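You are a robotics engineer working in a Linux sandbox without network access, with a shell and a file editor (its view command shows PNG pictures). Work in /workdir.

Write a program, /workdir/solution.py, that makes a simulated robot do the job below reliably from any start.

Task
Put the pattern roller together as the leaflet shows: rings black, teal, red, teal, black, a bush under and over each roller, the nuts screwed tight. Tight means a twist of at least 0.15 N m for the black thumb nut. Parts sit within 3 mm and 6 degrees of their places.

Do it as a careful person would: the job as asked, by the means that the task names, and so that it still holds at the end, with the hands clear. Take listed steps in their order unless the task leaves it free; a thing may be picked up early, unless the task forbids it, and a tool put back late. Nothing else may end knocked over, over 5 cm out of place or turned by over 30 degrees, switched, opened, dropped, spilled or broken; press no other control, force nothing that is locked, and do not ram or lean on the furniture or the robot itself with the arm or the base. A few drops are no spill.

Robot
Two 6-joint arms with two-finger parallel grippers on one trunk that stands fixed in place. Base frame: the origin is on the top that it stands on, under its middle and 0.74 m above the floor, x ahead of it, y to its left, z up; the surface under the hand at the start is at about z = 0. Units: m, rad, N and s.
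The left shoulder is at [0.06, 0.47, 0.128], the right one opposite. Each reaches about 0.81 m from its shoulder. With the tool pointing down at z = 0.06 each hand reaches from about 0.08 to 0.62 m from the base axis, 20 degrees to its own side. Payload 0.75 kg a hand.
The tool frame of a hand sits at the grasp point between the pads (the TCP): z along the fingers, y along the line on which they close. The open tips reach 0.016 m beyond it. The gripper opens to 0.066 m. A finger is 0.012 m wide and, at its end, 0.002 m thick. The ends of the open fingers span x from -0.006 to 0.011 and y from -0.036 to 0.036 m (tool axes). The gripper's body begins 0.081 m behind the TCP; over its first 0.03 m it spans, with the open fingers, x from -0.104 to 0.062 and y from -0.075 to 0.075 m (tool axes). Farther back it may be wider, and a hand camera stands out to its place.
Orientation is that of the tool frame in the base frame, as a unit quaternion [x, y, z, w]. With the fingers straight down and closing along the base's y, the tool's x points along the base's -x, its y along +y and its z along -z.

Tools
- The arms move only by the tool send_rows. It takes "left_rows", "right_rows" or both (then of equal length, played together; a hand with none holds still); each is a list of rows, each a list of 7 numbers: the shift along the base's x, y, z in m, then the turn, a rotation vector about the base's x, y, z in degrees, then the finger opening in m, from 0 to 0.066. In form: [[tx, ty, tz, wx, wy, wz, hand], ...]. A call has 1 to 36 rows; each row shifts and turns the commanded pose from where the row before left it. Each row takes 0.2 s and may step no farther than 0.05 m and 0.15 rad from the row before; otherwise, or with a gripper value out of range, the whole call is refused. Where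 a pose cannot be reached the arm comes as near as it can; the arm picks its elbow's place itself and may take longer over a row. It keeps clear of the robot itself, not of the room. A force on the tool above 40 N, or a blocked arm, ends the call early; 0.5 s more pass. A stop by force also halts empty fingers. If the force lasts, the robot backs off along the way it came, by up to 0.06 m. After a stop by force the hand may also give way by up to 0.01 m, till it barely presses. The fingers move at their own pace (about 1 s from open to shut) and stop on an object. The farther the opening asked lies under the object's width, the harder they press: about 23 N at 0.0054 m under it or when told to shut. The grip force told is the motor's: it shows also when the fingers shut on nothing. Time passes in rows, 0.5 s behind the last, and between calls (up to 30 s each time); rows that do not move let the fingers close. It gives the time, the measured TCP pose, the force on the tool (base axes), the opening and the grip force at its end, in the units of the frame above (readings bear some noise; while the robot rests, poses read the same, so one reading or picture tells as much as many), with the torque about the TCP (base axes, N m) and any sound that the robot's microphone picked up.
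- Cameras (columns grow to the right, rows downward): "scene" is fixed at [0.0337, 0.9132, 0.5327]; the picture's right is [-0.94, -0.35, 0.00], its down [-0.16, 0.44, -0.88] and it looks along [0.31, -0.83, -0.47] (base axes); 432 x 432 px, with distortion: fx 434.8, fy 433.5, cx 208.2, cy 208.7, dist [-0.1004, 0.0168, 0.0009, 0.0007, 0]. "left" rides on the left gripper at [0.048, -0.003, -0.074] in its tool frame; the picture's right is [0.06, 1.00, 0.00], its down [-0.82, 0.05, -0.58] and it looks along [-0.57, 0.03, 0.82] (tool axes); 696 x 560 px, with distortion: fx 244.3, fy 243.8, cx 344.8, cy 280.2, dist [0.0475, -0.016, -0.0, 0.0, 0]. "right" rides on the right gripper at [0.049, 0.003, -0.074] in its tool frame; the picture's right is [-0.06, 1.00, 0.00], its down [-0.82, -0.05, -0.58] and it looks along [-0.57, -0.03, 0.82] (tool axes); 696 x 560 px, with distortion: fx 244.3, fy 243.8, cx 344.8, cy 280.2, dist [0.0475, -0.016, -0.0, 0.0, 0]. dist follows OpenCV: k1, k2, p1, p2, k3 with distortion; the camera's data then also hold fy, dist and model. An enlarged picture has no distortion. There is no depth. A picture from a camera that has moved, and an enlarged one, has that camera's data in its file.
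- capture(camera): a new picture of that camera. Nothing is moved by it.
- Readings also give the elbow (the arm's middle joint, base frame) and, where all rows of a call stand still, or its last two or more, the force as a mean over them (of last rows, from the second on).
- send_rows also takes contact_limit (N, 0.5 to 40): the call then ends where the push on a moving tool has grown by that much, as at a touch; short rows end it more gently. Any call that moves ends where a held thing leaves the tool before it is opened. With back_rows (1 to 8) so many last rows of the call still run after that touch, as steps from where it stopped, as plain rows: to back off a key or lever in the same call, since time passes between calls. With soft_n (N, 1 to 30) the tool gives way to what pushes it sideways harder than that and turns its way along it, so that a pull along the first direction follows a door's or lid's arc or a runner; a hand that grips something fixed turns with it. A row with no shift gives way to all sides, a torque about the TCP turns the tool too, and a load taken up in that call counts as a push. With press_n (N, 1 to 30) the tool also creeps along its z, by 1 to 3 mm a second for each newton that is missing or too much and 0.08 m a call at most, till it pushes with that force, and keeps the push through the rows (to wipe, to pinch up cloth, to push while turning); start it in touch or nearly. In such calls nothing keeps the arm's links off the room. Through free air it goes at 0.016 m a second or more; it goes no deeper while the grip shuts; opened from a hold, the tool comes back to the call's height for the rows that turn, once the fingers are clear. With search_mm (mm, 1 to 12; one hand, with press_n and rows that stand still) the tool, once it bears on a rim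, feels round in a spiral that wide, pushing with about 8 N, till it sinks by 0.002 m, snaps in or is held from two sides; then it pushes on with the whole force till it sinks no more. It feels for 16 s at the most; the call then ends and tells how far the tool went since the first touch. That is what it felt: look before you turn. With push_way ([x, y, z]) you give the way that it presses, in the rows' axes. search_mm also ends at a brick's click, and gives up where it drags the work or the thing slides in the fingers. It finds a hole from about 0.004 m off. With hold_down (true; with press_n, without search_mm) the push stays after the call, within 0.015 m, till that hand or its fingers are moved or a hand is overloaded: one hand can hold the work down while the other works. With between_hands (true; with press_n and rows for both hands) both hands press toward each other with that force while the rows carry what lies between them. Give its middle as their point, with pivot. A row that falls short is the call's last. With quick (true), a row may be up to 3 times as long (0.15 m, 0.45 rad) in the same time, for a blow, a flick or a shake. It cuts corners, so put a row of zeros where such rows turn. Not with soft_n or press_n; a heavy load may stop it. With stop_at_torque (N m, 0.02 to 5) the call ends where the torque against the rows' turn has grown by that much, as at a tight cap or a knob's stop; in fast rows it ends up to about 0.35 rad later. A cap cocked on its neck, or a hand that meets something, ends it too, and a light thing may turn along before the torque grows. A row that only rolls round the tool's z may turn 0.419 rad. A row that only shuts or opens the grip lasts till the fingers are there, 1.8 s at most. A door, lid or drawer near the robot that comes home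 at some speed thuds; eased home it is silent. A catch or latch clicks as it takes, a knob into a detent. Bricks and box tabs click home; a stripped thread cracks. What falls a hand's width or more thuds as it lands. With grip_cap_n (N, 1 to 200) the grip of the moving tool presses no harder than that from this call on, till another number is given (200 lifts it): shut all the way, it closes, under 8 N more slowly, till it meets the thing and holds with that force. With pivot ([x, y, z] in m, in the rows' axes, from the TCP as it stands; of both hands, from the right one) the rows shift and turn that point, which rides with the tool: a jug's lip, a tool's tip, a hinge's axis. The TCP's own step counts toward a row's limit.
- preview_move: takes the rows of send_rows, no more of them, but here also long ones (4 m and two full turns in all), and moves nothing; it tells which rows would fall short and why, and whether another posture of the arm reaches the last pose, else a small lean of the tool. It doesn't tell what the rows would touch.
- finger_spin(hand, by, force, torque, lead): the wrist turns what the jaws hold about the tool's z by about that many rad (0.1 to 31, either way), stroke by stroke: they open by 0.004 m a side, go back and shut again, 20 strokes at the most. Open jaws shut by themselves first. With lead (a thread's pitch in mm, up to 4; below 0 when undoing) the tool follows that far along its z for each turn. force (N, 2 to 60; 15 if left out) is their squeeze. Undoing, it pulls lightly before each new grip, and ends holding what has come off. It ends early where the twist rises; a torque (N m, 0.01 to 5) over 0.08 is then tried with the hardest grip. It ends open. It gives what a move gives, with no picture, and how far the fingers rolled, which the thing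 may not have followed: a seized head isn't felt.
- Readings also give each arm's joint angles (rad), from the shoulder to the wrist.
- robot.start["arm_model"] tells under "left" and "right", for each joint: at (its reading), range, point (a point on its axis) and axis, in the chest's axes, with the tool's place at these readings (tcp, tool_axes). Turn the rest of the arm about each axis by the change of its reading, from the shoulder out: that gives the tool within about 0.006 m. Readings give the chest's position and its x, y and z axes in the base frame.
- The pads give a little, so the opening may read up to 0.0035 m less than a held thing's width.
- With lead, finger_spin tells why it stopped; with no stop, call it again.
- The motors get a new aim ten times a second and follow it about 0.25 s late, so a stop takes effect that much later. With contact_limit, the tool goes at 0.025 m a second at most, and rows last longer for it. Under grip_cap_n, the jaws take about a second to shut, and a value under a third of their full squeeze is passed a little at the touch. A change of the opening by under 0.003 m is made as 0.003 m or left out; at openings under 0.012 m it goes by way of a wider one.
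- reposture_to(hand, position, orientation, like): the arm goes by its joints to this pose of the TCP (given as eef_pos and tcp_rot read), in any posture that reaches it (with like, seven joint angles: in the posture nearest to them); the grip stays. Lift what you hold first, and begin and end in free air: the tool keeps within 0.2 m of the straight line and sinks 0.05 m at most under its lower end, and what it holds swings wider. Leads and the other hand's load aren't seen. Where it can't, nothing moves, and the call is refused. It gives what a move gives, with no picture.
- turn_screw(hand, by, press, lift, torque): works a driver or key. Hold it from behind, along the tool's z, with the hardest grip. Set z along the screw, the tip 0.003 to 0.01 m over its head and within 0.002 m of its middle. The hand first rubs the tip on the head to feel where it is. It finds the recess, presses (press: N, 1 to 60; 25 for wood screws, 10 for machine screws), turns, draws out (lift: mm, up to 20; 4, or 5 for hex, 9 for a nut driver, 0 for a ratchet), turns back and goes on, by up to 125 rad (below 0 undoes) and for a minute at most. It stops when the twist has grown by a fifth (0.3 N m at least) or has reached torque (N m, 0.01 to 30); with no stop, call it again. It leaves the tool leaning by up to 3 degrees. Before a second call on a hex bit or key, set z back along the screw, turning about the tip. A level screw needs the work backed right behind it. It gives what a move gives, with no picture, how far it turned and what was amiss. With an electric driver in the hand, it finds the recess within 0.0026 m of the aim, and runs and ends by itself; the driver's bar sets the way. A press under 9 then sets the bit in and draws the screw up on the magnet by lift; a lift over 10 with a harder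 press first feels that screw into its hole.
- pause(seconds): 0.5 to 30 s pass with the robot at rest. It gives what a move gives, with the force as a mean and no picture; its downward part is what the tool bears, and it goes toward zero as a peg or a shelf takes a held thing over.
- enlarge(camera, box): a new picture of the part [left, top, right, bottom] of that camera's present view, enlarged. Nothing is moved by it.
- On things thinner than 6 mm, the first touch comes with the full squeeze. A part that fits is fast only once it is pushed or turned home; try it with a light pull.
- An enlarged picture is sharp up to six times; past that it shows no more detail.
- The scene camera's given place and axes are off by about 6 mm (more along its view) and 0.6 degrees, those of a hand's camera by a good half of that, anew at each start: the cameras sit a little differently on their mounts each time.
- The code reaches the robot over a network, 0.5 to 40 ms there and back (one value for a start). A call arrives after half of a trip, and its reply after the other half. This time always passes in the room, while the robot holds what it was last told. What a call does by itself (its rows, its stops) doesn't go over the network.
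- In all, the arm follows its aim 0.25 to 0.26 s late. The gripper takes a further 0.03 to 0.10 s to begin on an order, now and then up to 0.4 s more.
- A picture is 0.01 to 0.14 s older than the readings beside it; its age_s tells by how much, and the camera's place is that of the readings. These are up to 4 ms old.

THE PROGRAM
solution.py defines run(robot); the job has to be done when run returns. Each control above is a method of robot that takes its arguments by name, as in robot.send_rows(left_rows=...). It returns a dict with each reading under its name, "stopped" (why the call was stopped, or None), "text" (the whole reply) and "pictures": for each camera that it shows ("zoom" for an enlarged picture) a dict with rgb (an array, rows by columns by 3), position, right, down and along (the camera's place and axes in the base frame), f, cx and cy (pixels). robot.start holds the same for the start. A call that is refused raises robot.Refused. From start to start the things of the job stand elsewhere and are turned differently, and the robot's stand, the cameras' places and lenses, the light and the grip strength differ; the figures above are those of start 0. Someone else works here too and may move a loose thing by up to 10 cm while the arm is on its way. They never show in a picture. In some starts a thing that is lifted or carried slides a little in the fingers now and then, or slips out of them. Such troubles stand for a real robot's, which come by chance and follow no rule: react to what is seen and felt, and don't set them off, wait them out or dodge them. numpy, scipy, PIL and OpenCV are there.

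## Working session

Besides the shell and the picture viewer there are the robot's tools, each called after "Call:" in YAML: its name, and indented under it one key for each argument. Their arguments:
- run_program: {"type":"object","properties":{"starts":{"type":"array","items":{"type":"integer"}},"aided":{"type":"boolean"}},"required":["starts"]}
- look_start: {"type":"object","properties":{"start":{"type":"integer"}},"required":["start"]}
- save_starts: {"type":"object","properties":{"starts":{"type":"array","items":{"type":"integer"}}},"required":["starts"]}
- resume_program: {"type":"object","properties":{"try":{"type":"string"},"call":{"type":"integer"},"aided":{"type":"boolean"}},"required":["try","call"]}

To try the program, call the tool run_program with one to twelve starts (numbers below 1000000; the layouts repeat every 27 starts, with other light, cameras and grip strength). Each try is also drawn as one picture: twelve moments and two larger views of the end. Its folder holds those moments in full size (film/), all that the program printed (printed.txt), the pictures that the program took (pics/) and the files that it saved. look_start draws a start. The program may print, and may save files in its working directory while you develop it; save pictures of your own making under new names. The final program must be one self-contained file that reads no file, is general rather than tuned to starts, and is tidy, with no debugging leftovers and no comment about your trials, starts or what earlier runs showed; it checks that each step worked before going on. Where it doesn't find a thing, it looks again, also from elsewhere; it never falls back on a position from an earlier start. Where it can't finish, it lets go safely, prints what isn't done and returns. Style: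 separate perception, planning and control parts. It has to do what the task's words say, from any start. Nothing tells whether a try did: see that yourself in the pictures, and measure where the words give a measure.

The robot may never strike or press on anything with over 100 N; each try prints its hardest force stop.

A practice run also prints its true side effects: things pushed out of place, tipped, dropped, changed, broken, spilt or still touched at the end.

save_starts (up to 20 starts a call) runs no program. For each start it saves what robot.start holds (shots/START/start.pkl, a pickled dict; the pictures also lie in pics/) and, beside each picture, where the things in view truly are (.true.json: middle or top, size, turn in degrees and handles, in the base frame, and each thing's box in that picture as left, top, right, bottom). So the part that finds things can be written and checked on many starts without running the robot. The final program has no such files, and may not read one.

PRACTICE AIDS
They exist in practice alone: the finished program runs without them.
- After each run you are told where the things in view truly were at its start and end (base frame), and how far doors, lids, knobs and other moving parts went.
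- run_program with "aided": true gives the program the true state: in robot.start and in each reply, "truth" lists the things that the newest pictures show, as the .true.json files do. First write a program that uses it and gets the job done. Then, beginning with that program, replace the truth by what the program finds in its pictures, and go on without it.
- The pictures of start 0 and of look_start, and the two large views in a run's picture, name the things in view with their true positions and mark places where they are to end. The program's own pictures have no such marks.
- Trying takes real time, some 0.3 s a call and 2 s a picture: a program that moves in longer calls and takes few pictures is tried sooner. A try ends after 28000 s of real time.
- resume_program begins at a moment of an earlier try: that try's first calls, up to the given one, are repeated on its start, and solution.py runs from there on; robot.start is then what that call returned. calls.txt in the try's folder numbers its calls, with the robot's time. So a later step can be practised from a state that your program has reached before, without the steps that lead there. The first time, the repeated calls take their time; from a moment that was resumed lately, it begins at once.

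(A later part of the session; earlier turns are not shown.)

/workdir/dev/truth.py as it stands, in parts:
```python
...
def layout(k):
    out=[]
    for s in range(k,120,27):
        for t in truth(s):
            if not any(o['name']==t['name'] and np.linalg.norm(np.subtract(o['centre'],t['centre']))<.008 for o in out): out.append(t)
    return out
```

```bash
cd /workdir && cat src/25_shapes.py
```

```text
# ======================================================================================
# Perception: what the things look like
# ======================================================================================
# The world frame has its origin on the table under the cage's middle rod, with y toward the end rod.
# A shape lists its edges as an eye sees them, a sample every so many pixels (spacing). The edges of a
# pale one may vanish in a burnt-out picture. A part is looked at with pixels no smaller than finest.

PITCH = 53.25 * MM
BOARD_TOP, JIG_TOP, CAGE_FLOOR, SHOULDER, PLATE_TOP, TIP = 14 * MM, 36 * MM, 41 * MM, 156 * MM, 161 * MM, 168 * MM
END_ROD, MIDDLE_ROD, POST = PITCH, 0.0, -PITCH
BOARD = Box((-0.145, -0.44, -0.1), (0.185, 0.40, BOARD_TOP))
JIG = Box((-0.036, -0.09, BOARD_TOP), (0.036, 0.09, JIG_TOP))
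SQUARE_POST = Box((-5.65 * MM, POST - 5.65 * MM, CAGE_FLOOR), (5.65 * MM, POST + 5.65 * MM, SHOULDER))
RODS = [Cylinder(4 * MM, CAGE_FLOOR, SHOULDER, 0, y) for y in (END_ROD, MIDDLE_ROD)]
STUDS = [Cylinder(3 * MM, SHOULDER, TIP, 0, y) for y in (END_ROD, MIDDLE_ROD, POST)]
POSTS = [SQUARE_POST, *RODS, *STUDS]
HANDLE_PEG = Box((-0.072, -0.2635, BOARD_TOP), (-0.058, -0.2495, 0.055))
FIXTURES = [JIG, Box((-0.02, -0.073, JIG_TOP), (0.02, 0.073, CAGE_FLOOR)), HANDLE_PEG,
            *[Box((0.096, y - 5 * MM, 0), (0.153, y + 5 * MM, 0.026)) for y in (-0.0345, 0.0345)]]
FLOORS = [Box((-0.6, -1.5, -0.5), (0.5, 1.5, 0)), BOARD]
LEAFLET = Placed(Box((0, -0.235, 0), (0.3, 0.215, 0.32)), pose((0.2, 0, 0), about_y(29.5 * DEG)))
SURROUNDINGS = [Box((0.39, -1.5, 0), (0.9, 1.5, 1)), Box((0.21, -0.235, 0), (0.5, 0.215, 0.02)), LEAFLET,
                Box((-0.025, -0.56, 0), (0.065, -0.506, 0.03)), Box((-0.3, -1.2, 0), (0.4, -0.56, 0.1)),
                Box((-0.3, 0.58, 0), (0.4, 1.2, 0.1))]
PLATE_STORE = np.array([0.125, 0, 28.5 * MM])
WORK_AREA = Box((-0.26, -0.54, -1), (0.3, 0.54, 1))


def slab_outline(eye, z0, z1, cue, step):
    """Outline of a side plate that lies between two levels."""
    near, far = (z1, z0) if eye[2] > (z0 + z1) / 2 else (z0, z1)
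    rows = stadium(PITCH, 19.8 * MM, near, cue, step)
    rows[((eye - rows[:, :3]) * rows[:, 6:9]).sum(1) > 0, 2] = far
    return rows


def stud_edges(eye, y, foot, step):
    """Edges of the part of a stud that stands out above a level."""
    bearing, half = facing(eye, 0, y, 3 * MM)
    return np.vstack([limbs(eye, 2.9 * MM, foot + 1 * MM, TIP - 1 * MM, ANY, step, 0, y), arc(np.array([0, y, TIP]), 2 * MM, ANY, step),
                      arc(np.array([0, y, TIP - 1 * MM]), 2.9 * MM, ANY, step, bearing + half, 2 * math.pi - 2 * half)])


class Bench:
    """The board with the jig and the cage in it."""

    spacing, contrast, pale = 7, 0.1, True
    solids = [JIG, SQUARE_POST, *RODS]

    def __init__(self, board=True, cage=True):
        self.board, self.cage = board, cage

    def edges(self, eye, step):
        rows = [slab_outline(eye, JIG_TOP + 1 * MM, CAGE_FLOOR, BLUE, 0.7 * step)]
        if self.board:
            corners = [BOARD.centre + BOARD.half * (x, y, 1) for x, y in ((-1, -1), (1, -1), (1, 1), (-1, 1))]
            rows += [line(corners[i - 1], corners[i], out, LIGHT, 1.5 * step) for i, out in enumerate((-EX, -EY, EX, EY))]
        if self.cage:
            rows += [box_edges(eye, JIG, YELLOW, step, None), box_edges(eye, SQUARE_POST, ANY, step, None)]
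            rows += [limbs(eye, 4 * MM, CAGE_FLOOR, SHOULDER, ANY, step, 0, y) for y in (END_ROD, MIDDLE_ROD)]
        return np.vstack(rows)


class Cage:
    """The cage seen from near by, with its studs."""

    spacing, contrast, pale = 7, 0.1, True
    solids = [SQUARE_POST, *RODS, *[Cylinder(2.8 * MM, SHOULDER, TIP - 1 * MM, 0, y) for y in (END_ROD, MIDDLE_ROD, POST)]]

    def edges(self, eye, step):
        rows = [slab_outline(eye, JIG_TOP + 1 * MM, CAGE_FLOOR, BLUE, 1.5 * step), box_edges(eye, SQUARE_POST, ANY, 2 * step, None)]
        rows += [limbs(eye, 4 * MM, CAGE_FLOOR, SHOULDER - 1 * MM, ANY, 2 * step, 0, y) for y in (END_ROD, MIDDLE_ROD)]
        return np.vstack(rows + [stud_edges(eye, y, SHOULDER, step / 2) for y in (END_ROD, MIDDLE_ROD, POST)])


class CageTop:
    """The side plate on the cage, with nuts at these places and these studs bare."""

    spacing, contrast, pale = 2.5, 0.1, False

    def __init__(self, nuts, studs):
        self.nuts, self.studs = nuts, studs
        self.solids = [Placed(Cylinder(11 * MM, -10 * MM, 1 * MM), pose(place)) for place in nuts]

    def edges(self, eye, step):
        rows = [slab_outline(eye, SHOULDER, PLATE_TOP, BLUE, step)] + [stud_edges(eye, y, PLATE_TOP, step / 2) for y in self.studs]
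        return np.vstack(rows + [NUT.edges(eye - place, step) + np.r_[place, np.zeros(9)] for place in self.nuts])


class Fingers:
    """The two fingers in the tool frame. Their corners are given as x, y beyond the pad, z in mm."""

    spacing, contrast, pale, solids = 5, 0.15, False, []
    TIP_NEAR, TIP_FAR, TIP_OUT = (8.15, -0.1, 16), (-1.74, -0.1, 16), (8.15, 1.6, 16)
    ROOT_FAR, ROOT_OUT = (-20.7, 5.17, -35), (16.1, 19.7, -25)
    BLADE = [TIP_NEAR, TIP_FAR, TIP_OUT, ROOT_OUT, ROOT_FAR, (-28, 7, -55), (16, 7, -45)]
    BASE = [ROOT_OUT, (19, 31, -36), (27, 33, -46), (28, 42, -66), (28, 7, -66), (-28, 7, -55), (-28, 7, -78), (-28, 42, -78)]

    def __init__(self, opening):
        self.opening = opening

    def corners(self, corners, side):
        return (np.array(corners) * MM + EY * self.opening / 2) * (1, side, 1)

    def edges(self, eye, step):
        rows = []
        for side in (-1, 1):
            near, far, out, root_far, root_out = self.corners(
                [self.TIP_NEAR, self.TIP_FAR, self.TIP_OUT, self.ROOT_FAR, self.ROOT_OUT], side)
            rows += [line(0.9 * near + 0.1 * far, 0.9 * far + 0.1 * near, -side * EY, DARK, 1 * MM),
                     line(0.97 * far + 0.03 * root_far, root_far, -side * EY, DARK, 1.8 * MM),
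                     line(0.95 * out + 0.05 * root_out, root_out, EX, DARK, 1.5 * MM)]
        return np.vstack(rows)

    def mask(self, view, tool):
        """Marks what the hand hides in a picture of its own camera."""
        rail = np.array([(x, y, z) for x in (-0.03, 0.033) for y in (-0.078, 0.078) for z in (-0.080, -0.11)])
        bodies = [self.corners(body, side) for body in (self.BLADE, self.BASE) for side in (-1, 1)]
        for corners in bodies + [rail]:
            mix = np.linspace(0, 1, 9)[:, None, None, None]
            X = apply(tool, (mix * corners[:, None] + (1 - mix) * corners[None]).reshape(-1, 3))
            X = X[(X - view.eye) @ view.T[:3, 2] > 4 * MM]
            if len(X) > 2:
                outline = cv2.convexHull(np.clip(view.project(X), -4000, 4000).astype(np.int32))
                cv2.fillConvexPoly(view.free, outline, 0)
        view.free = cv2.erode(view.free, np.ones((3 + 2 * int(view.focal[0] / 160),) * 2, np.uint8))


class Round:
    """A cylindrical part with a bore along z. Like every part, it has its origin in the middle of the bore."""

    spacing, contrast, finest, bore, reversible = 4, 0.1, 0.17 * MM, 4.5 * MM, True

    def __init__(self, name, radius, height, cue, relief=0.0):
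        self.name, self.cue, self.pale = name, cue, cue is WHITE
        self.radius, self.height, self.relief = radius * MM, height * MM, relief * MM
        self.width = 2 * (self.radius + self.relief)
        self.solids = [Cylinder(self.radius, -self.height / 2, self.height / 2)]
        self.hull = [Cylinder(self.width / 2, -self.height / 2, self.height / 2)]
        self.corners = revolved([(self.width / 2, -self.height / 2), (self.width / 2, self.height / 2)])

    def edges(self, eye, step):
        bearing, half = facing(eye, 0, 0, self.radius)
        rows = [] if self.relief else [limbs(eye, self.radius, -self.height / 2, self.height / 2, self.cue, step)]
        for way in (-1, 1):
            face = way * self.height / 2 * EZ
            if eye[2] * way > self.height / 2:
                rows += [arc(face, self.radius, self.cue, step, bearing + half, 2 * math.pi - 2 * half),
                         arc(face, self.radius, ANY, step, bearing - half, 2 * half), arc(face, self.bore, ANY, step / 2)]
            elif half > 0.05:
                rows.append(arc(face, self.radius, self.cue, step * (3 if self.relief else 1), bearing - half, 2 * half))
                rows[-1][:, 8] = way
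        return np.vstack(rows or [np.zeros((0, 12))])


class Ribbed(Round):
    """A ring with two ribs round it."""

    RIB = (1.7 * MM, 4.65 * MM)

    def __init__(self, *arguments, **options):
        super().__init__(*arguments, **options)
        profile = [(self.radius, self.height / 2), (self.width / 2, self.RIB[1])]
        self.outline = revolved([(radius, way * z) for radius, z in profile for way in (-1, 1)], 72)

    def edges(self, eye, step):
        way, (bearing, half) = math.copysign(1, eye[2]), facing(eye, 0, 0, self.radius)
        rows = [silhouette(eye, self.outline, ANY, step)]
        if abs(eye[2]) > self.height:
            face = way * self.height / 2 * EZ
            rows += [arc(face, self.bore, ANY, step / 2), arc(face, self.radius, self.cue, step, bearing + half, 2 * math.pi - 2 * half)]
            rows += [arc(way * z * EZ, radius, cue, 2 * step, bearing - 0.7 * half, 1.4 * half)
                     for z, radius, cue in ((self.RIB[1], self.radius, DARK), (self.RIB[0], self.width / 2, LIGHT)) if half > 0.05]
        return np.vstack(rows)


class Squeezed:
    """A rubber ring between the fingers: thinner along a direction by a share, and thicker across it."""

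    pale, solids = False, []

    def __init__(self, shape, direction, share):
        self.shape, self.spacing, self.contrast = shape, shape.spacing, shape.contrast
        self.warp = (1 + share / 2) * np.eye(3) - 1.5 * share * np.outer(direction, direction)

    def edges(self, eye, step):
        rows = self.shape.edges(np.linalg.solve(self.warp, eye), step)
        rows[:, :3] = rows[:, :3] @ self.warp
        return rows


class Nut:
    """A knurled base with a blind bore, under a conical cap."""

    name, cue, spacing, contrast, pale, finest, reversible = "thumb nut", DARK, 3, 0.1, False, 0.33 * MM, False
    height, width, bore = 20 * MM, 24.4 * MM, 3.25 * MM
    BASE = revolved(np.array([(10, -10), (11.7, -8.8), (11.7, 1.1), (10, 2.2), (6.8, 3.2)]) * MM)
    CAP = revolved(np.array([(6.8, 3.2), (8.5, 4.8), (6.4, 8.1), (0.1, 10)]) * MM)
    corners = np.vstack([BASE, CAP])
    solids, hull = [], [Cylinder(12.2 * MM, -10 * MM, 2 * MM), Cylinder(8.5 * MM, 2 * MM, 10 * MM)]

    def edges(self, eye, step):
        aside = unit(cross(EZ, eye)) * (11.7 + min(0.5, norm(unit(eye)[:2]))) * MM
        ridges = [side * aside + z * EZ for side in (-1, 1) for z in (-8.8 * MM, 1.1 * MM)]
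        base, cap = silhouette(eye, np.vstack([self.BASE, ridges]), DARK, step), silhouette(eye, self.CAP, DARK, step)
        rows = [outside(base, cap), outside(cap, base)]
        if step < 1.3 * MM and unit(eye)[2] > 0.6:
            bearing = math.atan2(eye[1], eye[0])
            rows += [arc(z * MM * EZ, radius * MM, ANY, step, bearing - 1, 2) for radius, z in ((8.5, 4.8), (6.4, 8.1))]
        if eye[2] < -self.height:
            rows.append(arc(-self.height / 2 * EZ, self.bore, ANY, step / 2))
        return np.vstack(rows)


class Handle:
    """A square sleeve with a wooden grip along -y."""

    name, cue, spacing, contrast, pale, finest, reversible = "handle", DARK, 5, 0.1, False, 0.25 * MM, True
    height, width, bore = 115 * MM, 24 * MM, 6.85 * MM
    SLEEVE = Box(np.array([-11.65, -11.65, -57.2]) * MM, np.array([11.65, 11.65, 57.2]) * MM)
    ALONG_GRIP = pose(R=turn(EX * math.pi / 2))
    GRIP = apply(ALONG_GRIP, revolved(np.array([(9, 30), (12.3, 38), (13.2, 60), (14.1, 85), (13.6, 110), (12.1, 130), (9, 134)]) * MM))
    solids = [SLEEVE, Placed(Cylinder(12 * MM, 38 * MM, 130 * MM), ALONG_GRIP), Placed(Cylinder(8.8 * MM, 0, 38 * MM), ALONG_GRIP)]
    hull = [SLEEVE, Placed(Cylinder(14 * MM, 34 * MM, 134 * MM), ALONG_GRIP), solids[2]]
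    corners = np.vstack([SLEEVE.surface(1), GRIP])

    def edges(self, eye, step):
        rows = [box_edges(eye, self.SLEEVE, DARK, step, None), silhouette(eye, self.GRIP, YELLOW, step)]
        rows[1] = rows[1][rows[1][:, 1] < -33 * MM]
        if abs(eye[2]) > self.height / 2:
            rows.append(square(self.bore, math.copysign(self.SLEEVE.half[2], eye[2]), DARK, step))
        return np.vstack(rows)


class SidePlate:
    """A flat bar along y, with a hole for each stud."""

    name, cue, spacing, contrast, pale, finest, reversible = "side plate", BLUE, 5, 0.1, False, 0.2 * MM, True
    height, width, bore = 5 * MM, 39.6 * MM, 3.7 * MM
    solids = hull = [Box((-width / 2, -PITCH, -height / 2), (width / 2, PITCH, height / 2)),
                     Cylinder(width / 2, -height / 2, height / 2, 0, PITCH), Cylinder(width / 2, -height / 2, height / 2, 0, -PITCH)]
    corners = np.vstack([solid.surface(5 * MM) for solid in hull[1:]])

    def edges(self, eye, step):
        face = math.copysign(self.height / 2, eye[2])
        holes = [arc(np.array([0, y, face]), self.bore, ANY, step / 2) for y in (-PITCH, 0, PITCH)]
        return np.vstack([slab_outline(eye, -self.height / 2, self.height / 2, BLUE, step), *holes])


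BUSH, FOAM = Round("white bush", 11, 9, WHITE), Round("foam roller", 24.4, 96, YELLOW)
BLACK_RING = Ribbed("black ring", 25.7, 13, DARK, relief=1.35)
TEAL_RING, RED_RING = Round("teal ring", 26, 17, TEAL, relief=1.3), Round("red ring", 26, 36, RED, relief=1.3)
RINGS = (BLACK_RING, TEAL_RING, RED_RING)
NUT, HANDLE, PLATE = Nut(), Handle(), SidePlate()
KIT = {FOAM: 1, RED_RING: 1, TEAL_RING: 2, PLATE: 1, HANDLE: 1, BLACK_RING: 2, BUSH: 4, NUT: 3}
```

```bash
cd /workdir && head -12 runs/035_start196/out.txt; awk '/step 14/{f=1} f' runs/035_start196/out.txt | cut -c1-200 | head -120
```

```text
   foam roller (56,-203,63 t0 m0.75)
   red ring (-10,295,31 t2 m0.64)
   teal ring (-151,137,21 t28 m0.73) (-107,19,21 t1 m0.67)
   side plate (125,0,28 t3 m0.79)
   handle (-66,-258,70 t2 m0.82)
   black ring (49,123,20 t1 m0.67) (0,389,21 t1 m0.67)
   white bush (73,59,18 t6 m0.69) (59,326,19 t4 m0.68) (123,414,13 t77 m0.63) (-134,363,20 t3 m0.62)
   thumb nut (88,-400,24 t2 m0.88) (-42,-194,24 t6 m0.83) (230,-320,11 t5 m0.77)
 133 p21 examine teal ring [(0.77, 0), (0.77, 0), (0.05, 89), (0.05, 86), (0.05, 82)] [-105.5   19.3   22. ]
 133 p21 restage left (0, 0.0) True [-120.   -40.    22.5] 0.10 [ 0.  0. -1.]
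 138 p22 before 0.74 352 [ 0.3 -0.2 -0.3] [ 0.2  0.1 -0.1]
 146 p22 settled 4 0.59 -0.089
1149 p169 step 14 call 755 cpu 114
1157 p171 examine thumb nut [(0.9, 86), (0.9, 86), (0.54, 101), (0.46, 138), (0.44, 142)] [ 119.1 -282.2   28.1]
1162 p173 examine thumb nut [(0.89, 86), (0.89, 86), (0.88, 86), (0.48, 140), (0.47, 94)] [ 117.9 -281.9   28.1]
1162 p173 restage right (0, 0.0) True [-120.  -40.   24.] 1.41 [-1.   0.  -0.2]
1169 p174 before 0.85 123 [ 0.9  0.6 -0.6] [ 0.4 -0.9  0.6]
1170 p174 settled 0 0.68 -1.23
1172 p174 at part [ 0.3 -1.1 -0.3]
1172 p174 grip 22.30 24.10
1174 p175 held 0.86 92 [-0.6 -0.   0.6] [-0.1  3.8  0.5]
thumb nut, square post: there is nowhere to put the thumb nut down
thumb nut, square post: the thumb nut is held so that it can't go on
1176 p177 held 0.88 91 [-0.1 -0.   0.1] [ 0.1  0.1 -0. ]
1179 p177 settled 0 2.23 -1.22
1183 p177 left [-1.1  1.3 -1. ]
1186 p179 examine thumb nut [(0.86, 84), (0.85, 84), (0.45, 147), (0.43, 79), (0.42, 136)] [ 118.4 -278.    27.4]
1191 p181 examine thumb nut [(0.84, 85), (0.84, 85), (0.83, 85), (0.72, 85), (0.72, 92)] [ 117.7 -277.3   26.2]
1191 p181 restage right (0, 0.0) True [-120.  -40.   24.] 1.42 [-1.   0.  -0.2]
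1199 p182 before 0.84 125 [ 0.5 -0.5  0.7] [ 0.2 -0.3 -0.6]
1201 p182 settled 0 0.88 -0.74
1202 p182 at part [-0.3 -1.5 -0.9]
1203 p182 grip 22.30 23.60
1204 p183 held 0.86 93 [-0.7 -0.1  0.2] [-0.1  4.4  0.9]
thumb nut, square post: there is nowhere to put the thumb nut down
thumb nut, square post: the thumb nut is held so that it can't go on
1207 p185 held 0.88 91 [-0.  -0.1  0.1] [ 0.  -0.1  0.1]
1210 p185 settled 0 0.88 -0.33
1214 p185 left [ 0.4 -0.7  0.3]
1216 p187 examine thumb nut [(0.86, 85), (0.86, 85), (0.45, 148), (0.42, 139), (0.41, 144)] [ 119.6 -280.2   27.3]
1221 p189 examine thumb nut [(0.83, 85), (0.83, 85), (0.83, 85), (0.75, 84), (0.75, 89)] [ 118.6 -279.5   25.6]
1221 p189 restage right (0, 0.0) True [-120.  -40.   24.] 1.42 [-1.   0.  -0.2]
1230 p190 before 0.86 125 [ 0.4 -0.3  0.6] [-0.  -0.2 -0.3]
1234 p190 settled 2 0.84 1.27
1236 p190 at part [0.4 0.1 0.6]
1237 p190 grip 22.30 24.10
1238 p191 held 0.85 94 [-0.6  0.1  0.1] [0.2 2.3 0.3]
thumb nut, square post: there is nowhere to put the thumb nut down
thumb nut, square post: the thumb nut is held so that it can't go on
1241 p193 held 0.89 93 [-0.1 -0.   0.2] [ 0.2 -0.1  0.1]
1243 p193 settled 0 1.71 0.42
1247 p193 left [-0.5 -0.1 -0.7]
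1250 p195 examine thumb nut [(0.86, 84), (0.86, 84), (0.45, 148), (0.44, 80), (0.41, 141)] [ 118.2 -281.1   27.2]
1254 p197 examine thumb nut [(0.84, 85), (0.84, 85), (0.84, 85), (0.71, 93), (0.45, 85)] [ 117.6 -280.5   26.2]
1254 p197 restage right (0, 0.0) True [-120.  -40.   24.] 1.41 [-1.   0.  -0.2]
1263 p198 before 0.84 125 [ 0.6 -0.2  0.6] [ 0.2 -0.5 -0.4]
1266 p198 settled 1 0.28 -1.60
1268 p198 at part [-1.  -0.5 -2.2]
1268 p198 grip 22.30 24.40
1270 p199 held 0.87 91 [-0.6  0.   0.1] [0.1 2.4 0.1]
thumb nut, square post: there is nowhere to put the thumb nut down
1276 p201 held 0.82 115 [ 0.1 -0.1 -0.3] [-0.1 -0.8  0.2]
1276 p201 cage 0.62 38 [-0.   1.1  1.2] [ 0.1 -0.   0. ]
1278 p201 above [ 1.7 -0.4 12.4]
1284 p201 settled 3 0.45 -0.56
1285 p201 on stud [ 0.5 -1.1  6.2] -2.68
thumb nut, square post: the right wrist was held up: stopped in row 7 (right hand): the held thing left the tool; the commanded pose is now the measured one
thumb nut, square post: no thumb nut was found
thumb nut, square post: the thumb nut isn't where it was
thumb nut, square post: no thumb nut was found
1469 p239 examine thumb nut [(0.4, 129), (0.38, 62), (0.37, 132), (0.34, 134), (0.31, 92)] [  -3.8 -103.8   26. ]
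thumb nut, square post: the thumb nut isn't where it was
Traceback (most recent call last):
  File "/workdir/dev/lab.py", line 68, in run
    try: f(job)
         ~^^^^^
  File "solution.py", line 5, in main
    try: job.clear_round_cage(); job.do(STEPS); job.go_over_nuts()
                                 ~~~~~~^^^^^^^
  File "/workdir/src/60_job.py", line 579, in do
    self.do_step(*step)
    ~~~~~~~~~~~~^^^^^^^
  File "/workdir/dev/lab.py", line 54, in _do_step
    return _ds(s,*step)
  File "/workdir/src/60_job.py", line 556, in do_step
    self.persist(f"{shape.name}, {STUD_NAMES[stud]}", lambda: self.mount(seat, shape, count))
    ~~~~~~~~~~~~^^^^^^^^^^^^^^^^^^^^^^^^^^^^^^^^^^^^^^^^^^^^^^^^^^^^^^^^^^^^^^^^^^^^^^^^^^^^^
  File "/workdir/src/60_job.py", line 536, in persist
    raise Trouble(f"one step kept failing ({task})")
lab.Trouble: one step kept failing (thumb nut, square post)
1481 p240 end cpu 151
```

```bash
cd /workdir && awk '/step 12/{f=1} /step 14/{f=0} f' runs/035_start196/out.txt | grep -v "turned\|at nut\|settled" | cut -c1-200 | head -100; python - <<'E'
import sys; sys.path.insert(0,'dev')
import truth, numpy as np
import inspect; print(inspect.getsource(truth))
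E
```

```text
 700 p115 step 12 call 410 cpu 97
 705 p117 examine thumb nut [(0.79, 1), (0.79, 1), (0.63, 71), (0.55, 136), (0.54, 131)] [ -43.2 -194.3   27.7]
 708 p119 examine thumb nut [(0.8, 0), (0.8, 0), (0.8, 0), (0.58, 66), (0.56, 77)] [ -43.2 -193.5   25.9]
 708 p119 restage right (0, 0.0) True [-120.  -40.   24.] 0.060 [-0.2  0.  -1. ]
 713 p120 before 0.81 110 [-0.2 -0.4  0.3] [-0.2  1.3  0.7]
 716 p120 at part [ 0.2 -0.1 -2. ]
 717 p120 grip 22.30 24.10
 718 p121 held 0.81 79 [-0.8  0.   0.8] [ 0.  -0.2 -0. ]
 721 p123 held 0.85 80 [-0.3 -0.1  0.4] [-0.1 -1.1  0. ]
 728 p123 left [ 0.2  0.2 -0.9]
 742 p125 examine thumb nut [(0.75, 0), (0.74, 0), (0.6, 72), (0.57, 73), (0.5, 129)] [-118.7  -37.3   27. ]
 746 p127 examine thumb nut [(0.77, 1), (0.77, 1), (0.77, 1), (0.58, 63), (0.5, 87)] [-118.7  -37.7   24.8]
 746 p127 plan left 0.020 [ 0.  0. -1.] 0.037 0.022
 750 p128 before 0.75 110 [ 0.2 -0.5  1.1] [-0.4  0.3 -1.6]
 753 p128 at part [-0.2 -0.1  0.7]
 754 p128 grip 22.70 24.00
 756 p129 held 0.73 69 [-1.3 -0.   1.7] [ 0.1 -0.6  0. ]
 759 p131 held 0.53 101 [ 0.2  0.1 -0.5] [-0.7  0.3 -0.3]
 759 p131 cage 0.67 54 [ 0.1  0.6 -0. ] [ 0.  -0.   0.1]
 761 p131 above [-0.5  0.  15.6]
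 767 p131 on stud [-0.2  0.1  7.8] -2.62
 772 p131 started [0.1 0.2 8.6]
 772 p132 held 0.50 116 [ 0.5  0.2 -0.7] [ 0.8  0.1 -0.3]
 772 p132 offset 0.63 1.50 [(0.63, array([ 1.5, -0.3,  0.4])), (0.62, array([1.4, 0.2, 0.7]))]
 878 p133 seated 0.51 112 [0.4 0.8 2.1] [-0.4 -0.7  3.2]
 878 p133 == thumb nut end rod
 878 p133 step 13 call 553 cpu 101
 888 p135 examine thumb nut [(0.8, 145), (0.8, 145), (0.8, 145), (0.52, 151)] [ 226.5 -319.2   12.8]
 893 p137 examine thumb nut [(0.76, 145), (0.76, 145), (0.76, 145), (0.76, 145), (0.76, 145)] [ 225.2 -318.3   11.4]
 893 p137 restage right (90, 0.0) False [ 120.  -280.    25.7] 1.00 [-0.9  0.   0.3]
 903 p138 before 0.80 126 [ 0.9 -0.9  0.5] [ 0.7  0.  -0.1]
 906 p138 at part [ 0.1  0.2 -0.2]
 907 p138 grip 22.70 23.90
 908 p139 held 0.83 91 [1.2 0.1 0.8] [-0.1 -0.4 -0.2]
 914 p141 held 0.88 91 [-0.1 -0.1  0. ] [ 0.1 -0.4  0.1]
 921 p141 left [ 0.3 -0.6 -1.1]
 923 p143 examine thumb nut [(0.87, 86), (0.87, 86), (0.63, 86), (0.61, 81), (0.54, 150)] [ 118.6 -283.4   28.1]
 928 p145 examine thumb nut [(0.89, 86), (0.89, 86), (0.88, 86), (0.47, 87), (0.46, 129)] [ 119.8 -283.2   28. ]
 928 p145 restage right (0, 0.0) True [-120.  -40.   24.] 1.42 [-1.   0.  -0.2]
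 937 p146 before 0.83 123 [-0.2  0.9 -0.5] [ 0.5 -1.1 -0.2]
 940 p146 at part [ 0.   0.  -0.6]
 941 p146 grip 22.30 24.00
 942 p147 held 0.86 93 [-0.6  0.   0.4] [ 0.3  1.9 -0.1]
thumb nut, end rod: there is nowhere to put the thumb nut down
thumb nut, end rod: the thumb nut is held so that it can't go on
 944 p149 held 0.88 91 [-0.1 -0.   0.2] [ 0.2 -0.1  0.2]
 951 p149 left [ 0.6 -0.9 -0.4]
 954 p151 examine thumb nut [(0.77, 0), (0.76, 0), (0.53, 137), (0.52, 137), (0.51, 137)] [  88.4 -399.    28. ]
 959 p153 examine thumb nut [(0.8, 0), (0.8, 0), (0.79, 0), (0.62, 83), (0.57, 135)] [  89.4 -399.9   26.1]
 959 p153 restage right (0, 0.0) True [-120.  -40.   24.] 0.060 [-0.2  0.  -1. ]
 964 p154 before 0.75 110 [-0.1 -0.   0.5] [-0.3 -0.8  2. ]
 970 p154 at part [ 1.   0.6 -0.7]
 971 p154 grip 22.30 24.00
 972 p155 held 0.74 78 [-0.1 -0.1  1.4] [ 0.1 -0.5  0. ]
 978 p157 held 0.80 81 [ 0.2  0.  -0.3] [ 0.2 -0.  -0.1]
 984 p157 left [-0.1 -1.5 -1.4]
 998 p159 examine thumb nut [(0.73, 0), (0.72, 0), (0.61, 71), (0.52, 157), (0.5, 131)] [-122.   -37.7   27. ]
1002 p161 examine thumb nut [(0.76, 1), (0.76, 1), (0.76, 1), (0.5, 89), (0.47, 75)] [-121.9  -38.3   24.8]
1002 p161 plan left 0.020 [ 0.  0. -1.] 0.037 0.022
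1007 p162 before 0.75 110 [ 0.2 -0.2  0.9] [-0.5  0.3  3.9]
1013 p162 at part [0.5 0.2 0.4]
1014 p162 grip 22.30 23.60
1015 p163 held 0.79 66 [-1.4  0.1  1.5] [ 0.2 -0.9 -0.3]
1019 p165 held 0.63 101 [ 0.4  0.  -0.7] [-0.2  0.6  0. ]
1019 p165 cage 0.73 31 [-0.   1.1  0.5] [ 0.1  0.  -0. ]
1020 p165 above [ 0.4 -1.1 14.5]
1028 p165 on stud [ 0.3 -0.1  6.5] -2.56
1033 p165 started [-0.7  0.5  7.8]
1033 p166 held 0.55 115 [ 0.4 -0.  -0.5] [1.  0.8 0.4]
1033 p166 offset 0.56 0.67 [(0.56, array([ 0.6, -0.3,  0.9])), (0.56, array([ 0.6, -0.3,  0.8]))]
1143 p167 seated 0.35 110 [0.3 0.5 1.1] [-1.1 -0.9  3.7]
1149 p169 seated 0.67 113 [-0.3  1.7  2.4] [-0.2 -0.   2.2]
1149 p169 == thumb nut square post
import json,glob,numpy as np
def truth(s):
    out=[]
    for f in sorted(glob.glob(f'/workdir/shots/{s}/pics/*.true.json')):
        d=json.load(open(f)); L=d if isinstance(d,list) else d.get('things',d)
        for t in L:
            if not any(o['name']==t['name'] and np.linalg.norm(np.subtract(o['centre'],t['centre']))<.004 for o in out): out.append(t)
    return out
def layout(k):
    out=[]
    for s in range(k,120,27):
        for t in truth(s):
            if not any(o['name']==t['name'] and np.linalg.norm(np.subtract(o['centre'],t['centre']))<.008 for o in out): out.append(t)
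    return out
```

```bash
cd /workdir && cat src/40_plan.py; cat dev/offline.py; cat dev/t158.py
```

```text
# ======================================================================================
# Planning: free space and ways through it
# ======================================================================================

WIDE_OPEN = 0.066
DOWN = np.diag([-1.0, 1.0, -1.0])
FAR = 30 * MM


def tool_axes(yaw, pitch=0.0):
    """The tool pointing down, tipped away from its camera by pitch and turned about the vertical by yaw."""
    return about_z(yaw) @ about_y(-pitch) @ DOWN


class Cluster:
    """Small spheres that stand for a piece of the hand or its load, in the tool frame."""

    def __init__(self, centres, radius):
        self.centres, self.radius = np.asarray(centres), radius
        self.hub = (self.centres.min(0) + self.centres.max(0)) / 2
        self.reach = np.linalg.norm(self.centres - self.hub, axis=1).max() + radius


def block(low, high, radius=9 * MM):
    inner = Box(np.multiply(low, MM) + 0.7 * radius, np.multiply(high, MM) - 0.7 * radius)
    return Cluster(inner.surface(1.9 * radius), radius)


GRIPPER_BODY = [block((-30, -78, -112), (35, -26, -78)), block((-30, -26, -112), (35, 26, -78)),
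                block((-30, 26, -112), (35, 78, -78)), block((30, -15, -102), (66, 15, -64)),
                block((-107, -37, -162), (-30, 37, -90)), Cluster([(0, 0, -0.13), (0, 0, -0.165), (0, 0, -0.2)], 0.048)]
# Cross sections of a finger in mm: z, then x from and to, then y beyond the pad from and to.
FINGER_SECTIONS = np.array([(-78, -28, 28, 7, 42), (-55, -28, 28, 7, 36), (-38, -22, 21, 5, 31),
                            (-25, -17, 16.1, 4, 19.7), (16, -2.5, 8.5, 0, 2)])


@functools.lru_cache(maxsize=64)
def finger_clusters(opening):
    clusters = []
    for levels, radius in (((16, 12, 8, 4, 0, -5), 0.0), ((-10, -16, -22, -29, -36), 1 * MM), ((-44, -53, -62, -72), 2 * MM)):
        points = []
        for z in levels:
            x0, x1, y0, y1 = (np.interp(z, FINGER_SECTIONS[:, 0], column) for column in FINGER_SECTIONS.T[1:])
            across, out = np.linspace(x0, x1, 3 + int((x1 - x0) / 12)), np.linspace(y0, y1, 2 + int((y1 - y0) / 9))
            points += [(x, y, z) for x in across for y in out if x in (x0, x1) or y in (y0, y1)]
        points = np.array(points) * MM + EY * opening / 2
        clusters += [Cluster(points * (1, side, 1), radius) for side in (-1, 1)]
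    return clusters


def load_clusters(shape, held):
    return [Cluster(apply(held, solid.surface(7 * MM)), 0.0) for solid in shape.hull]


def clearance(tools, clusters, solids):
    """The least distance between the clusters and the solids at each tool pose, up to FAR."""
    tools = np.asarray(tools).reshape(-1, 4, 4)
    R, p = tools[:, :3, :3].transpose(0, 2, 1), tools[:, None, :3, 3]
    hubs, reaches = np.array([c.hub for c in clusters]) @ R + p, np.array([c.reach for c in clusters])
    room = np.full(len(tools), FAR)
    for solid in solids:
        near = solid.distance(hubs) - reaches < room[:, None]
        for k in np.flatnonzero(near.any(0)):
            at = np.flatnonzero(near[:, k])
            distance = solid.distance(clusters[k].centres @ R[at] + p[at]).min(1) - clusters[k].radius
            room[at] = np.minimum(room[at], distance)
    return room


def trunk_solids(model):
    """The robot's trunk and, last, the foot of this arm."""
    foot, trunk = apply(model.base, model.chain.shoulder)[:2], model.base[:2, 3]
    return [Cylinder(0.06, 0, 0.06, *trunk), Cylinder(0.04, 0, 1, *trunk), Cylinder(0.075, 0, 0.18, *foot), Cylinder(0.115, 0, 0.02, *foot)]


def arm_solids(model, q):
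    shoulder, elbow, wrist, tool = model.links(q)
    return [rod_between(shoulder, elbow, 0.05), rod_between(elbow, wrist, 0.045), *trunk_solids(model)[2:],
            Placed(Box((-0.11, -0.08, -0.22), (0.07, 0.08, -0.06)), tool), Placed(Box((-0.03, -0.075, -0.06), (0.03, 0.075, 0.016)), tool)]


class Space:
    """The room that one arm has among these solids, with its fingers so far open and this load."""

    TRAVEL_ROOM = 16 * MM

    def __init__(self, model, solids, opening, load=()):
        self.model, self.opening = model, opening
        self.solids = [*solids, *SURROUNDINGS, *trunk_solids(model)]
        self.clusters = [*finger_clusters(round(opening, 3)), *GRIPPER_BODY, *load]
        self.barred = Cylinder(0.126, 0, 0.092, *model.chain.shoulder[:2])

    def room(self, postures, floors=True):
        """The clearance of the hand, its load and the forearm in each posture; none where the robot bars it, round its foot."""
        links = [self.model.links(q) for q in postures]
        room = clearance([link[3] for link in links], self.clusters, self.solids + (FLOORS if floors else []))
        share = np.linspace(0.3, 1, 7)[:, None]
        forearms = np.array([elbow + share * (wrist - elbow) for _, elbow, wrist, _ in links])
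        if forearms[..., 2].min() < 0.25 or forearms[..., 0].max() > 0.2:
            for solid in self.solids[:-2]:
                room = np.minimum(room, solid.distance(forearms).min(1) - 0.04)
        for k, (q, link) in enumerate(zip(postures, links)):
            if norm(link[3][:3, 3] - link[0]) < 0.3 and clearance(self.model.chain.forward(q), self.clusters, [self.barred])[0] < 0:
                room[k] = min(room[k], 0.0)
        return room

    def headroom(self, postures):
        """How far the fingertips stay above the board and the table; the rest of the hand has to stay 5 mm higher."""
        tools = [self.model.tool(q) for q in postures]
        return np.minimum(clearance(tools, self.clusters[:2], FLOORS), clearance(tools, self.clusters[2:], FLOORS) - 5 * MM)

    def is_clear(self, stops, end_room):
        """Whether a way keeps its distance; near its ends it needs little more room than they have."""
        for step in (0.05, 0.009):
            postures = way_through(stops, step)
            need = np.full(len(postures), self.TRAVEL_ROOM)
            for end, room in zip((stops[0], stops[-1]), end_room):
                need = np.minimum(need, [room - 1.5 * MM + 0.12 * stride(q, end) for q in postures])
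            if (self.room(postures) < need).any():
                return False
        return True

    def route(self, start, goal):
        """Postures to stop by on a clear way from start to goal."""
        end_room = self.room([start, goal])
        if self.is_clear([start, goal], end_room):
            return [goal]
        chance, trials = np.random.default_rng(0), []
        for lift in itertools.product((0, 0.04, 0.08, 0.14, 0.22), repeat=2):
            trials.append([self.raised(q, height) for q, height in zip((start, goal), lift) if height])
            middle = (start + goal) / 2
            trials.append([self.raised(q, height) for q, height in zip((start, middle, goal), (lift[0], max(lift) + 0.06, lift[1])) if height])
        trials.sort(key=lambda vias: sum(map(stride, [start, *vias], [*vias, goal])))
        for _ in range(120):
            trials.append([self.raised(start + (goal - start) * share + chance.normal(size=6) * (0.1, 0.1, 0.15, 0.1, 0.2, 0.3),
                                       chance.uniform(0.03, 0.25)) for share in chance.uniform((0, 0.6), (0.4, 1))])
        for vias in trials:
            if vias and all(self.model.ease(q) > 0 for q in vias) and self.is_clear([start, *vias, goal], end_room):
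                return [*vias, goal]
        raise Trouble("there is no clear way")

    def raised(self, q, height):
        """A posture with the hand higher up; where the arm is too short for that, it swings up."""
        T = self.model.tool(q)
        for share in (1, 0.6, 0.3):
            lifted = self.model.solve(shifted(T, share * height * EZ))
            if lifted is not None and np.abs(lifted - q).max() < 1.5:
                q, height = lifted, (1 - share) * height
                break
        radius = max(norm((T[:3, 3] - self.model.links(q)[0])[:2]), 0.25)
        return q - np.array([0, height / radius, 0, 0, 0, 0])


def stride(a, b):
    """Roughly how far the hand's outermost parts move between two postures."""
    return norm((a - b) * (0.55, 0.5, 0.42, 0.22, 0.24, 0.13))


def way_through(stops, step):
    """Postures along straight lines in joint space, about this far apart at the hand."""
    postures = []
    for a, b in zip(stops, stops[1:]):
        count = 1 + int(stride(a, b) / step)
        postures += [a + (b - a) * (i + 1) / count for i in range(count)]
    return postures


def viewpoint(space, now, points, screens, distance, earlier=(), pitches=(-25, 0, 25)):
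    """A posture near the present one from which the camera sees these points, from a direction unlike the earlier."""
    target, options = points.mean(0), []
    for yaw, pitch, back in itertools.product(range(-180, 180, 20), pitches, (0, 0.04, 0.09, 0.15)):
        R = tool_axes(yaw * DEG, pitch * DEG)
        T = pose(target - R @ (0.15 * back, 0, distance + back), R)
        q = space.model.solve(T)
        if q is not None:
            eye = apply(T, space.model.mount[:3, 3])
            likeness = sum(max(0.0, 0.75 - angle(eye - target, other - target)) for other in earlier)
            cost = 0.5 * stride(q, now) + 4 * back + 1.5 * likeness + 0.4 * max(0.0, 0.2 - space.model.ease(q))
            options.append((cost + 0.3 * max(0.0, angle(eye - target, EZ) - 0.6), q, eye))
    options.sort(key=lambda option: option[0])
    best = (math.inf, None)
    for first in range(0, len(options), 16):
        batch = options[first:first + 16]
        for (cost, q, eye), room in zip(batch, space.room([option[1] for option in batch])):
            if room > 18 * MM and cost < best[0]:
                best = min(best, (cost + 2 * hidden(eye, points, screens).mean(), q), key=lambda option: option[0])
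    if best[1] is None:
        raise Trouble("there is nowhere to look from")
    return best[1]


def well_seen(view, spots):
    sight = spots - view.eye
    steep = np.linalg.norm(sight[:, :2], axis=1) < -0.85 * sight[:, 2]
    return view.shows(view.project(spots), 30) & (sight @ view.T[:3, 2] > 0.15) & steep


def survey_posture(space, now, spots, wanted, screens, lens):
    """The posture from which the camera sees most of the wanted spots well, and which spots those are."""
    options = []
    for x, y, z, yaw, pitch in itertools.product((-0.15, -0.05, 0.06), np.arange(-0.42, 0.43, 0.12), (0.2, 0.25),
                                                 range(-180, 180, 45), (-20, 0)):
        T = pose((x, y, z), tool_axes(yaw * DEG, pitch * DEG))
        q = space.model.solve(T)
        if q is not None:
            lens.T = T @ space.model.mount
            seen = well_seen(lens, spots)
            options.append(((wanted * seen).sum() / (1 + 0.5 * stride(q, now)), q, lens.eye, seen))
    options.sort(key=lambda option: -option[0])
    best = (0, None, None)
    for gain, q, eye, seen in options:
        if gain <= best[0]:
            break
        if space.room([q])[0] > 25 * MM:
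            clear = seen & ~hidden(eye, spots, screens)
            best = max(best, (gain * (wanted * clear).sum() / (wanted * seen).sum(), q, clear), key=lambda option: option[0])
    return best[1:]
import sys; sys.path.insert(0,'/workdir/dev')
from lab import *
from truth import layout
NM={'white bush':BUSH,'red leaf ring':RED_RING,'black thumb nut':NUT,'foam feed roller':FOAM,'black stripe ring':BLACK_RING,'teal dot ring':TEAL_RING,'roller handle':HANDLE,'blue side plate':PLATE}
def models():
    s=pickle.load(open('/workdir/shots/0/start.pkl','rb')); out={}
    for side in('left','right'):
        C=Chain(s['arm_model'][side],np.array(s['chest position'])); T=pose(s[side+'_eef_pos'],Rotation.from_quat(s[side+'_tcp_rot']).as_matrix())
        m=Kinematics(C,inverse(T)@View(s['pictures'][side]).told); m.restart(pose([-.33,-.04,0])); out[side]=m
    return out
def scene_of(k,rng=np.random.default_rng(0)):
    S=Scene(); off=np.array([.344,.026,0]) if k==8 else np.array([.33,.04,0])
    for t in layout(k):
        if t['name'] not in NM: continue
        sh=NM[t['name']]; c=np.array(t['centre'])-off; tl=t['tilt']
        if sh is HANDLE:
            R=about_z((t['yaw']+90)*DEG)@(about_y(77*DEG) if tl>60 else turn(tl*DEG*EX)); T=pose(c+R@[0,.061,0],R)
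        elif tl<3 or tl>177: T=pose(c)
        else:
            b=np.abs(c[:2]-BOARD.centre[:2])-BOARD.half[:2]; o=np.sign(c[:2]-BOARD.centre[:2])*(b==b.max())
            T=pose(c,leaning(math.atan2(o[1],o[0]) if tl<70 else rng.uniform(0,6.28),tl))
        S.loose.append(Part(sh,T))
    return S
STEPS=[(BUSH,END_ROD,41),(BUSH,MIDDLE_ROD,41),(BLACK_RING,END_ROD,50),(TEAL_RING,END_ROD,63),(RED_RING,END_ROD,80),(TEAL_RING,END_ROD,116),(BLACK_RING,END_ROD,133),(FOAM,MIDDLE_ROD,50),(BUSH,END_ROD,146),(BUSH,MIDDLE_ROD,146),(HANDLE,POST,41),(PLATE,0,156)]
if __name__=='__main__':
  M=models(); park={s:M[s].solve(pose([-.08,.42*(1 if s=='left' else -1.1),.27],tool_axes(0))) for s in M}
  for k in map(int,sys.argv[1:]):
    S=scene_of(k); out=''; t0=time.time()
    for sh,stud,b in STEPS:
        seat=stud_seat(sh,stud,b*MM); best=None
        for part in S.trusted(sh):
            for s,m in M.items():
                o='left' if s=='right' else 'right'; oth=arm_solids(M[o],park[o])
                p=plan_transfer(m,S,oth,part,seat,park[s])
                if p and (best is None or p.cost<best[0].cost): best=(p,part,s,plan_put(m,S.solids(part)+oth,p.hold,seat))
        if best is None: out+=' '+sh.name.upper()+'!!'; part=S.trusted(sh)[0] if S.trusted(sh) else None
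        else:
            p,part,s,put=best; a=inverse(p.hold.held)[:3,2]; out+=' %s%s%.0f/%.1f/%.0f'%(sh.name[0],s[0].upper(),math.copysign(angle(a,-EZ),-p.hold.held[0,2])/DEG,p.cost,put.release*1e3)
        if part: S.loose.remove(part); part.T=seat.poses[0][0]; S.mounted.append(part)
    print(k,out,'%.0fs'%(time.time()-t0),flush=True)
import sys; sys.path.insert(0,'/workdir/dev')
from lab import *
st=pickle.load(open('/workdir/runs/033_start158/state_end.pkl','rb'))
S=Scene(); S.loose=[Part(SHAPES[n],T,m) for n,T,m in st['loose']]; S.mounted=[Part(SHAPES[n],T,m) for n,T,m in st['mounted']]
part=S.loose[0]; m=st['hands']['right']['model']; now=st['hands']['right']['wish']; print(len(S.loose),part.place)
for h in holds(NUT)[-6:]:
    p=plan_pick(m,S.solids(),part,h,now); print(inverse(h.held)[:3,1],inverse(h.held)[:3,2],p and (p.cost,p.opening,p.back,(part.T@p.symmetry@inverse(h.held))[:3,:]))
for spot in free_spots(S,part,[m])[:2]:
    for tilts in (UPRIGHT,LYING):
        t=time.time(); p=plan_transfer(m,S,[],part,board_seat(NUT,spot,tilts),now); print(spot*1e3,tilts,p and p.cost,time.time()-t)
```

```bash
cd /workdir && python - <<'E'
import sys; sys.path.insert(0,'dev')
from truth import layout
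import numpy as np
for k in range(27):
    off=np.array([.344,.026,0]) if k==8 else np.array([.33,.04,0])
    L=layout(k)
    print(k,' | '.join('%s (%.0f,%.0f,%.0f) t%.0f'%(t['name'].split()[-1],*((np.array(t['centre'])-off)*1e3),t['tilt']) for t in L if t['name'] in('black thumb nut',) or (t['name'] in ('white bush','black stripe ring','teal dot ring','red leaf ring') and (t['tilt']>5 or t['centre'][2]<.012))))
E
ls shots | wc -l; ls shots/21 shots/21/pics 2>/dev/null
```

```text
0 bush (171,417,5) t180 | ring (-168,182,26) t18 | nut (159,-300,24) t0 | nut (-30,-197,24) t0 | nut (82,-294,24) t0
1 bush (192,271,12) t59 | ring (-153,105,20) t26 | nut (200,-400,10) t0 | nut (74,-343,24) t0 | nut (24,-417,24) t0
2 ring (-47,408,18) t25 | ring (-154,288,19) t24 | nut (122,-436,24) t0 | nut (-12,-216,24) t0 | nut (-121,-330,24) t0
3 bush (197,313,5) t0 | ring (-163,218,27) t21 | nut (145,-359,24) t0 | nut (-134,-295,24) t0 | nut (-201,-187,12) t90
4 nut (227,-418,10) t133 | nut (64,-466,10) t0 | nut (-1,-248,24) t0
5 ring (5,404,19) t29 | nut (168,-419,24) t0 | nut (-128,-194,24) t0 | nut (-106,-304,24) t0
6 ring (-159,76,18) t21 | nut (90,-353,24) t0 | nut (-161,-246,10) t0 | nut (241,-416,12) t90
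7 bush (124,412,11) t90 | ring (-151,136,20) t28 | nut (226,-318,10) t144 | nut (-42,-193,24) t0 | nut (88,-399,24) t0
8 nut (177,-353,24) t0 | nut (22,-360,24) t0 | nut (-44,-429,24) t0
9 bush (64,435,5) t180 | ring (199,379,16) t21 | ring (-165,195,17) t18 | ring (-150,-3,21) t30 | nut (124,-366,24) t0 | nut (-90,-125,24) t0 | nut (-21,-327,24) t0
10 ring (-154,274,19) t24 | nut (154,-289,24) t0 | nut (97,-433,24) t0 | nut (6,-268,24) t0
11 bush (198,284,5) t0 | ring (-161,50,17) t20 | nut (166,-255,24) t0 | nut (-85,-373,24) t0 | nut (-98,-112,24) t0
12 ring (-150,122,21) t30 | nut (106,-313,24) t0 | nut (-50,-103,24) t0 | nut (-127,-207,24) t0
13 ring (-158,253,28) t25 | ring (-153,79,20) t26 | nut (162,-400,24) t0 | nut (-12,-477,10) t144 | nut (-84,-203,24) t0
14 ring (-152,205,20) t27 | nut (182,-364,24) t0 | nut (47,-324,24) t0 | nut (-158,-300,15) t44
15 bush (-52,408,11) t51 | ring (-152,80,20) t27 | nut (102,-295,24) t0 | nut (-17,-292,24) t0 | nut (-139,-203,24) t0 | bush (192,388,12) t56
16 ring (-161,-1,17) t20 | nut (177,-298,24) t0 | nut (-25,-373,24) t0 | nut (26,-460,10) t0 | bush (196,410,5) t180
17 bush (112,413,5) t0 | nut (177,-431,24) t0 | nut (84,-338,24) t0 | nut (-199,-51,12) t90
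18 bush (47,413,5) t0 | bush (208,278,5) t180 | ring (-149,161,21) t31 | nut (165,-338,24) t0 | nut (-108,-139,24) t0 | nut (65,-248,24) t0
19 ring (-164,274,26) t20 | nut (169,-356,24) t0 | nut (-133,-313,24) t0 | nut (97,-473,10) t0
20 bush (-16,407,12) t57 | bush (212,236,5) t180 | ring (-151,240,21) t28 | nut (144,-391,24) t0 | nut (-119,-265,24) t0 | nut (-57,-71,24) t0
21 ring (-149,313,21) t31 | nut (-5,-291,24) t0 | nut (20,-245,24) t0 | nut (198,-278,10) t0
22 nut (180,-325,24) t0 | nut (-110,-128,24) t0 | nut (-179,-156,10) t145
23 nut (101,-418,24) t0 | nut (7,-489,12) t90 | nut (38,-281,24) t0
24 bush (-79,412,11) t90 | ring (-167,25,26) t18 | nut (176,-438,24) t0 | nut (-106,-153,24) t0 | nut (-163,-211,10) t0
25 bush (197,285,5) t0 | nut (133,-280,24) t0 | nut (-181,-316,10) t145 | nut (8,-284,24) t0
26 bush (-24,423,5) t180 | ring (-149,346,19) t29 | ring (-158,43,28) t25 | nut (142,-351,24) t0 | nut (-116,-284,24) t0 | nut (77,-398,24) t0
67
shots/21:
pics
start.pkl

shots/21/pics:
000_left.json
000_left.png
000_left.true.json
000_right.json
000_right.png
000_right.true.json
000_scene.json
000_scene.png
000_scene.true.json
```

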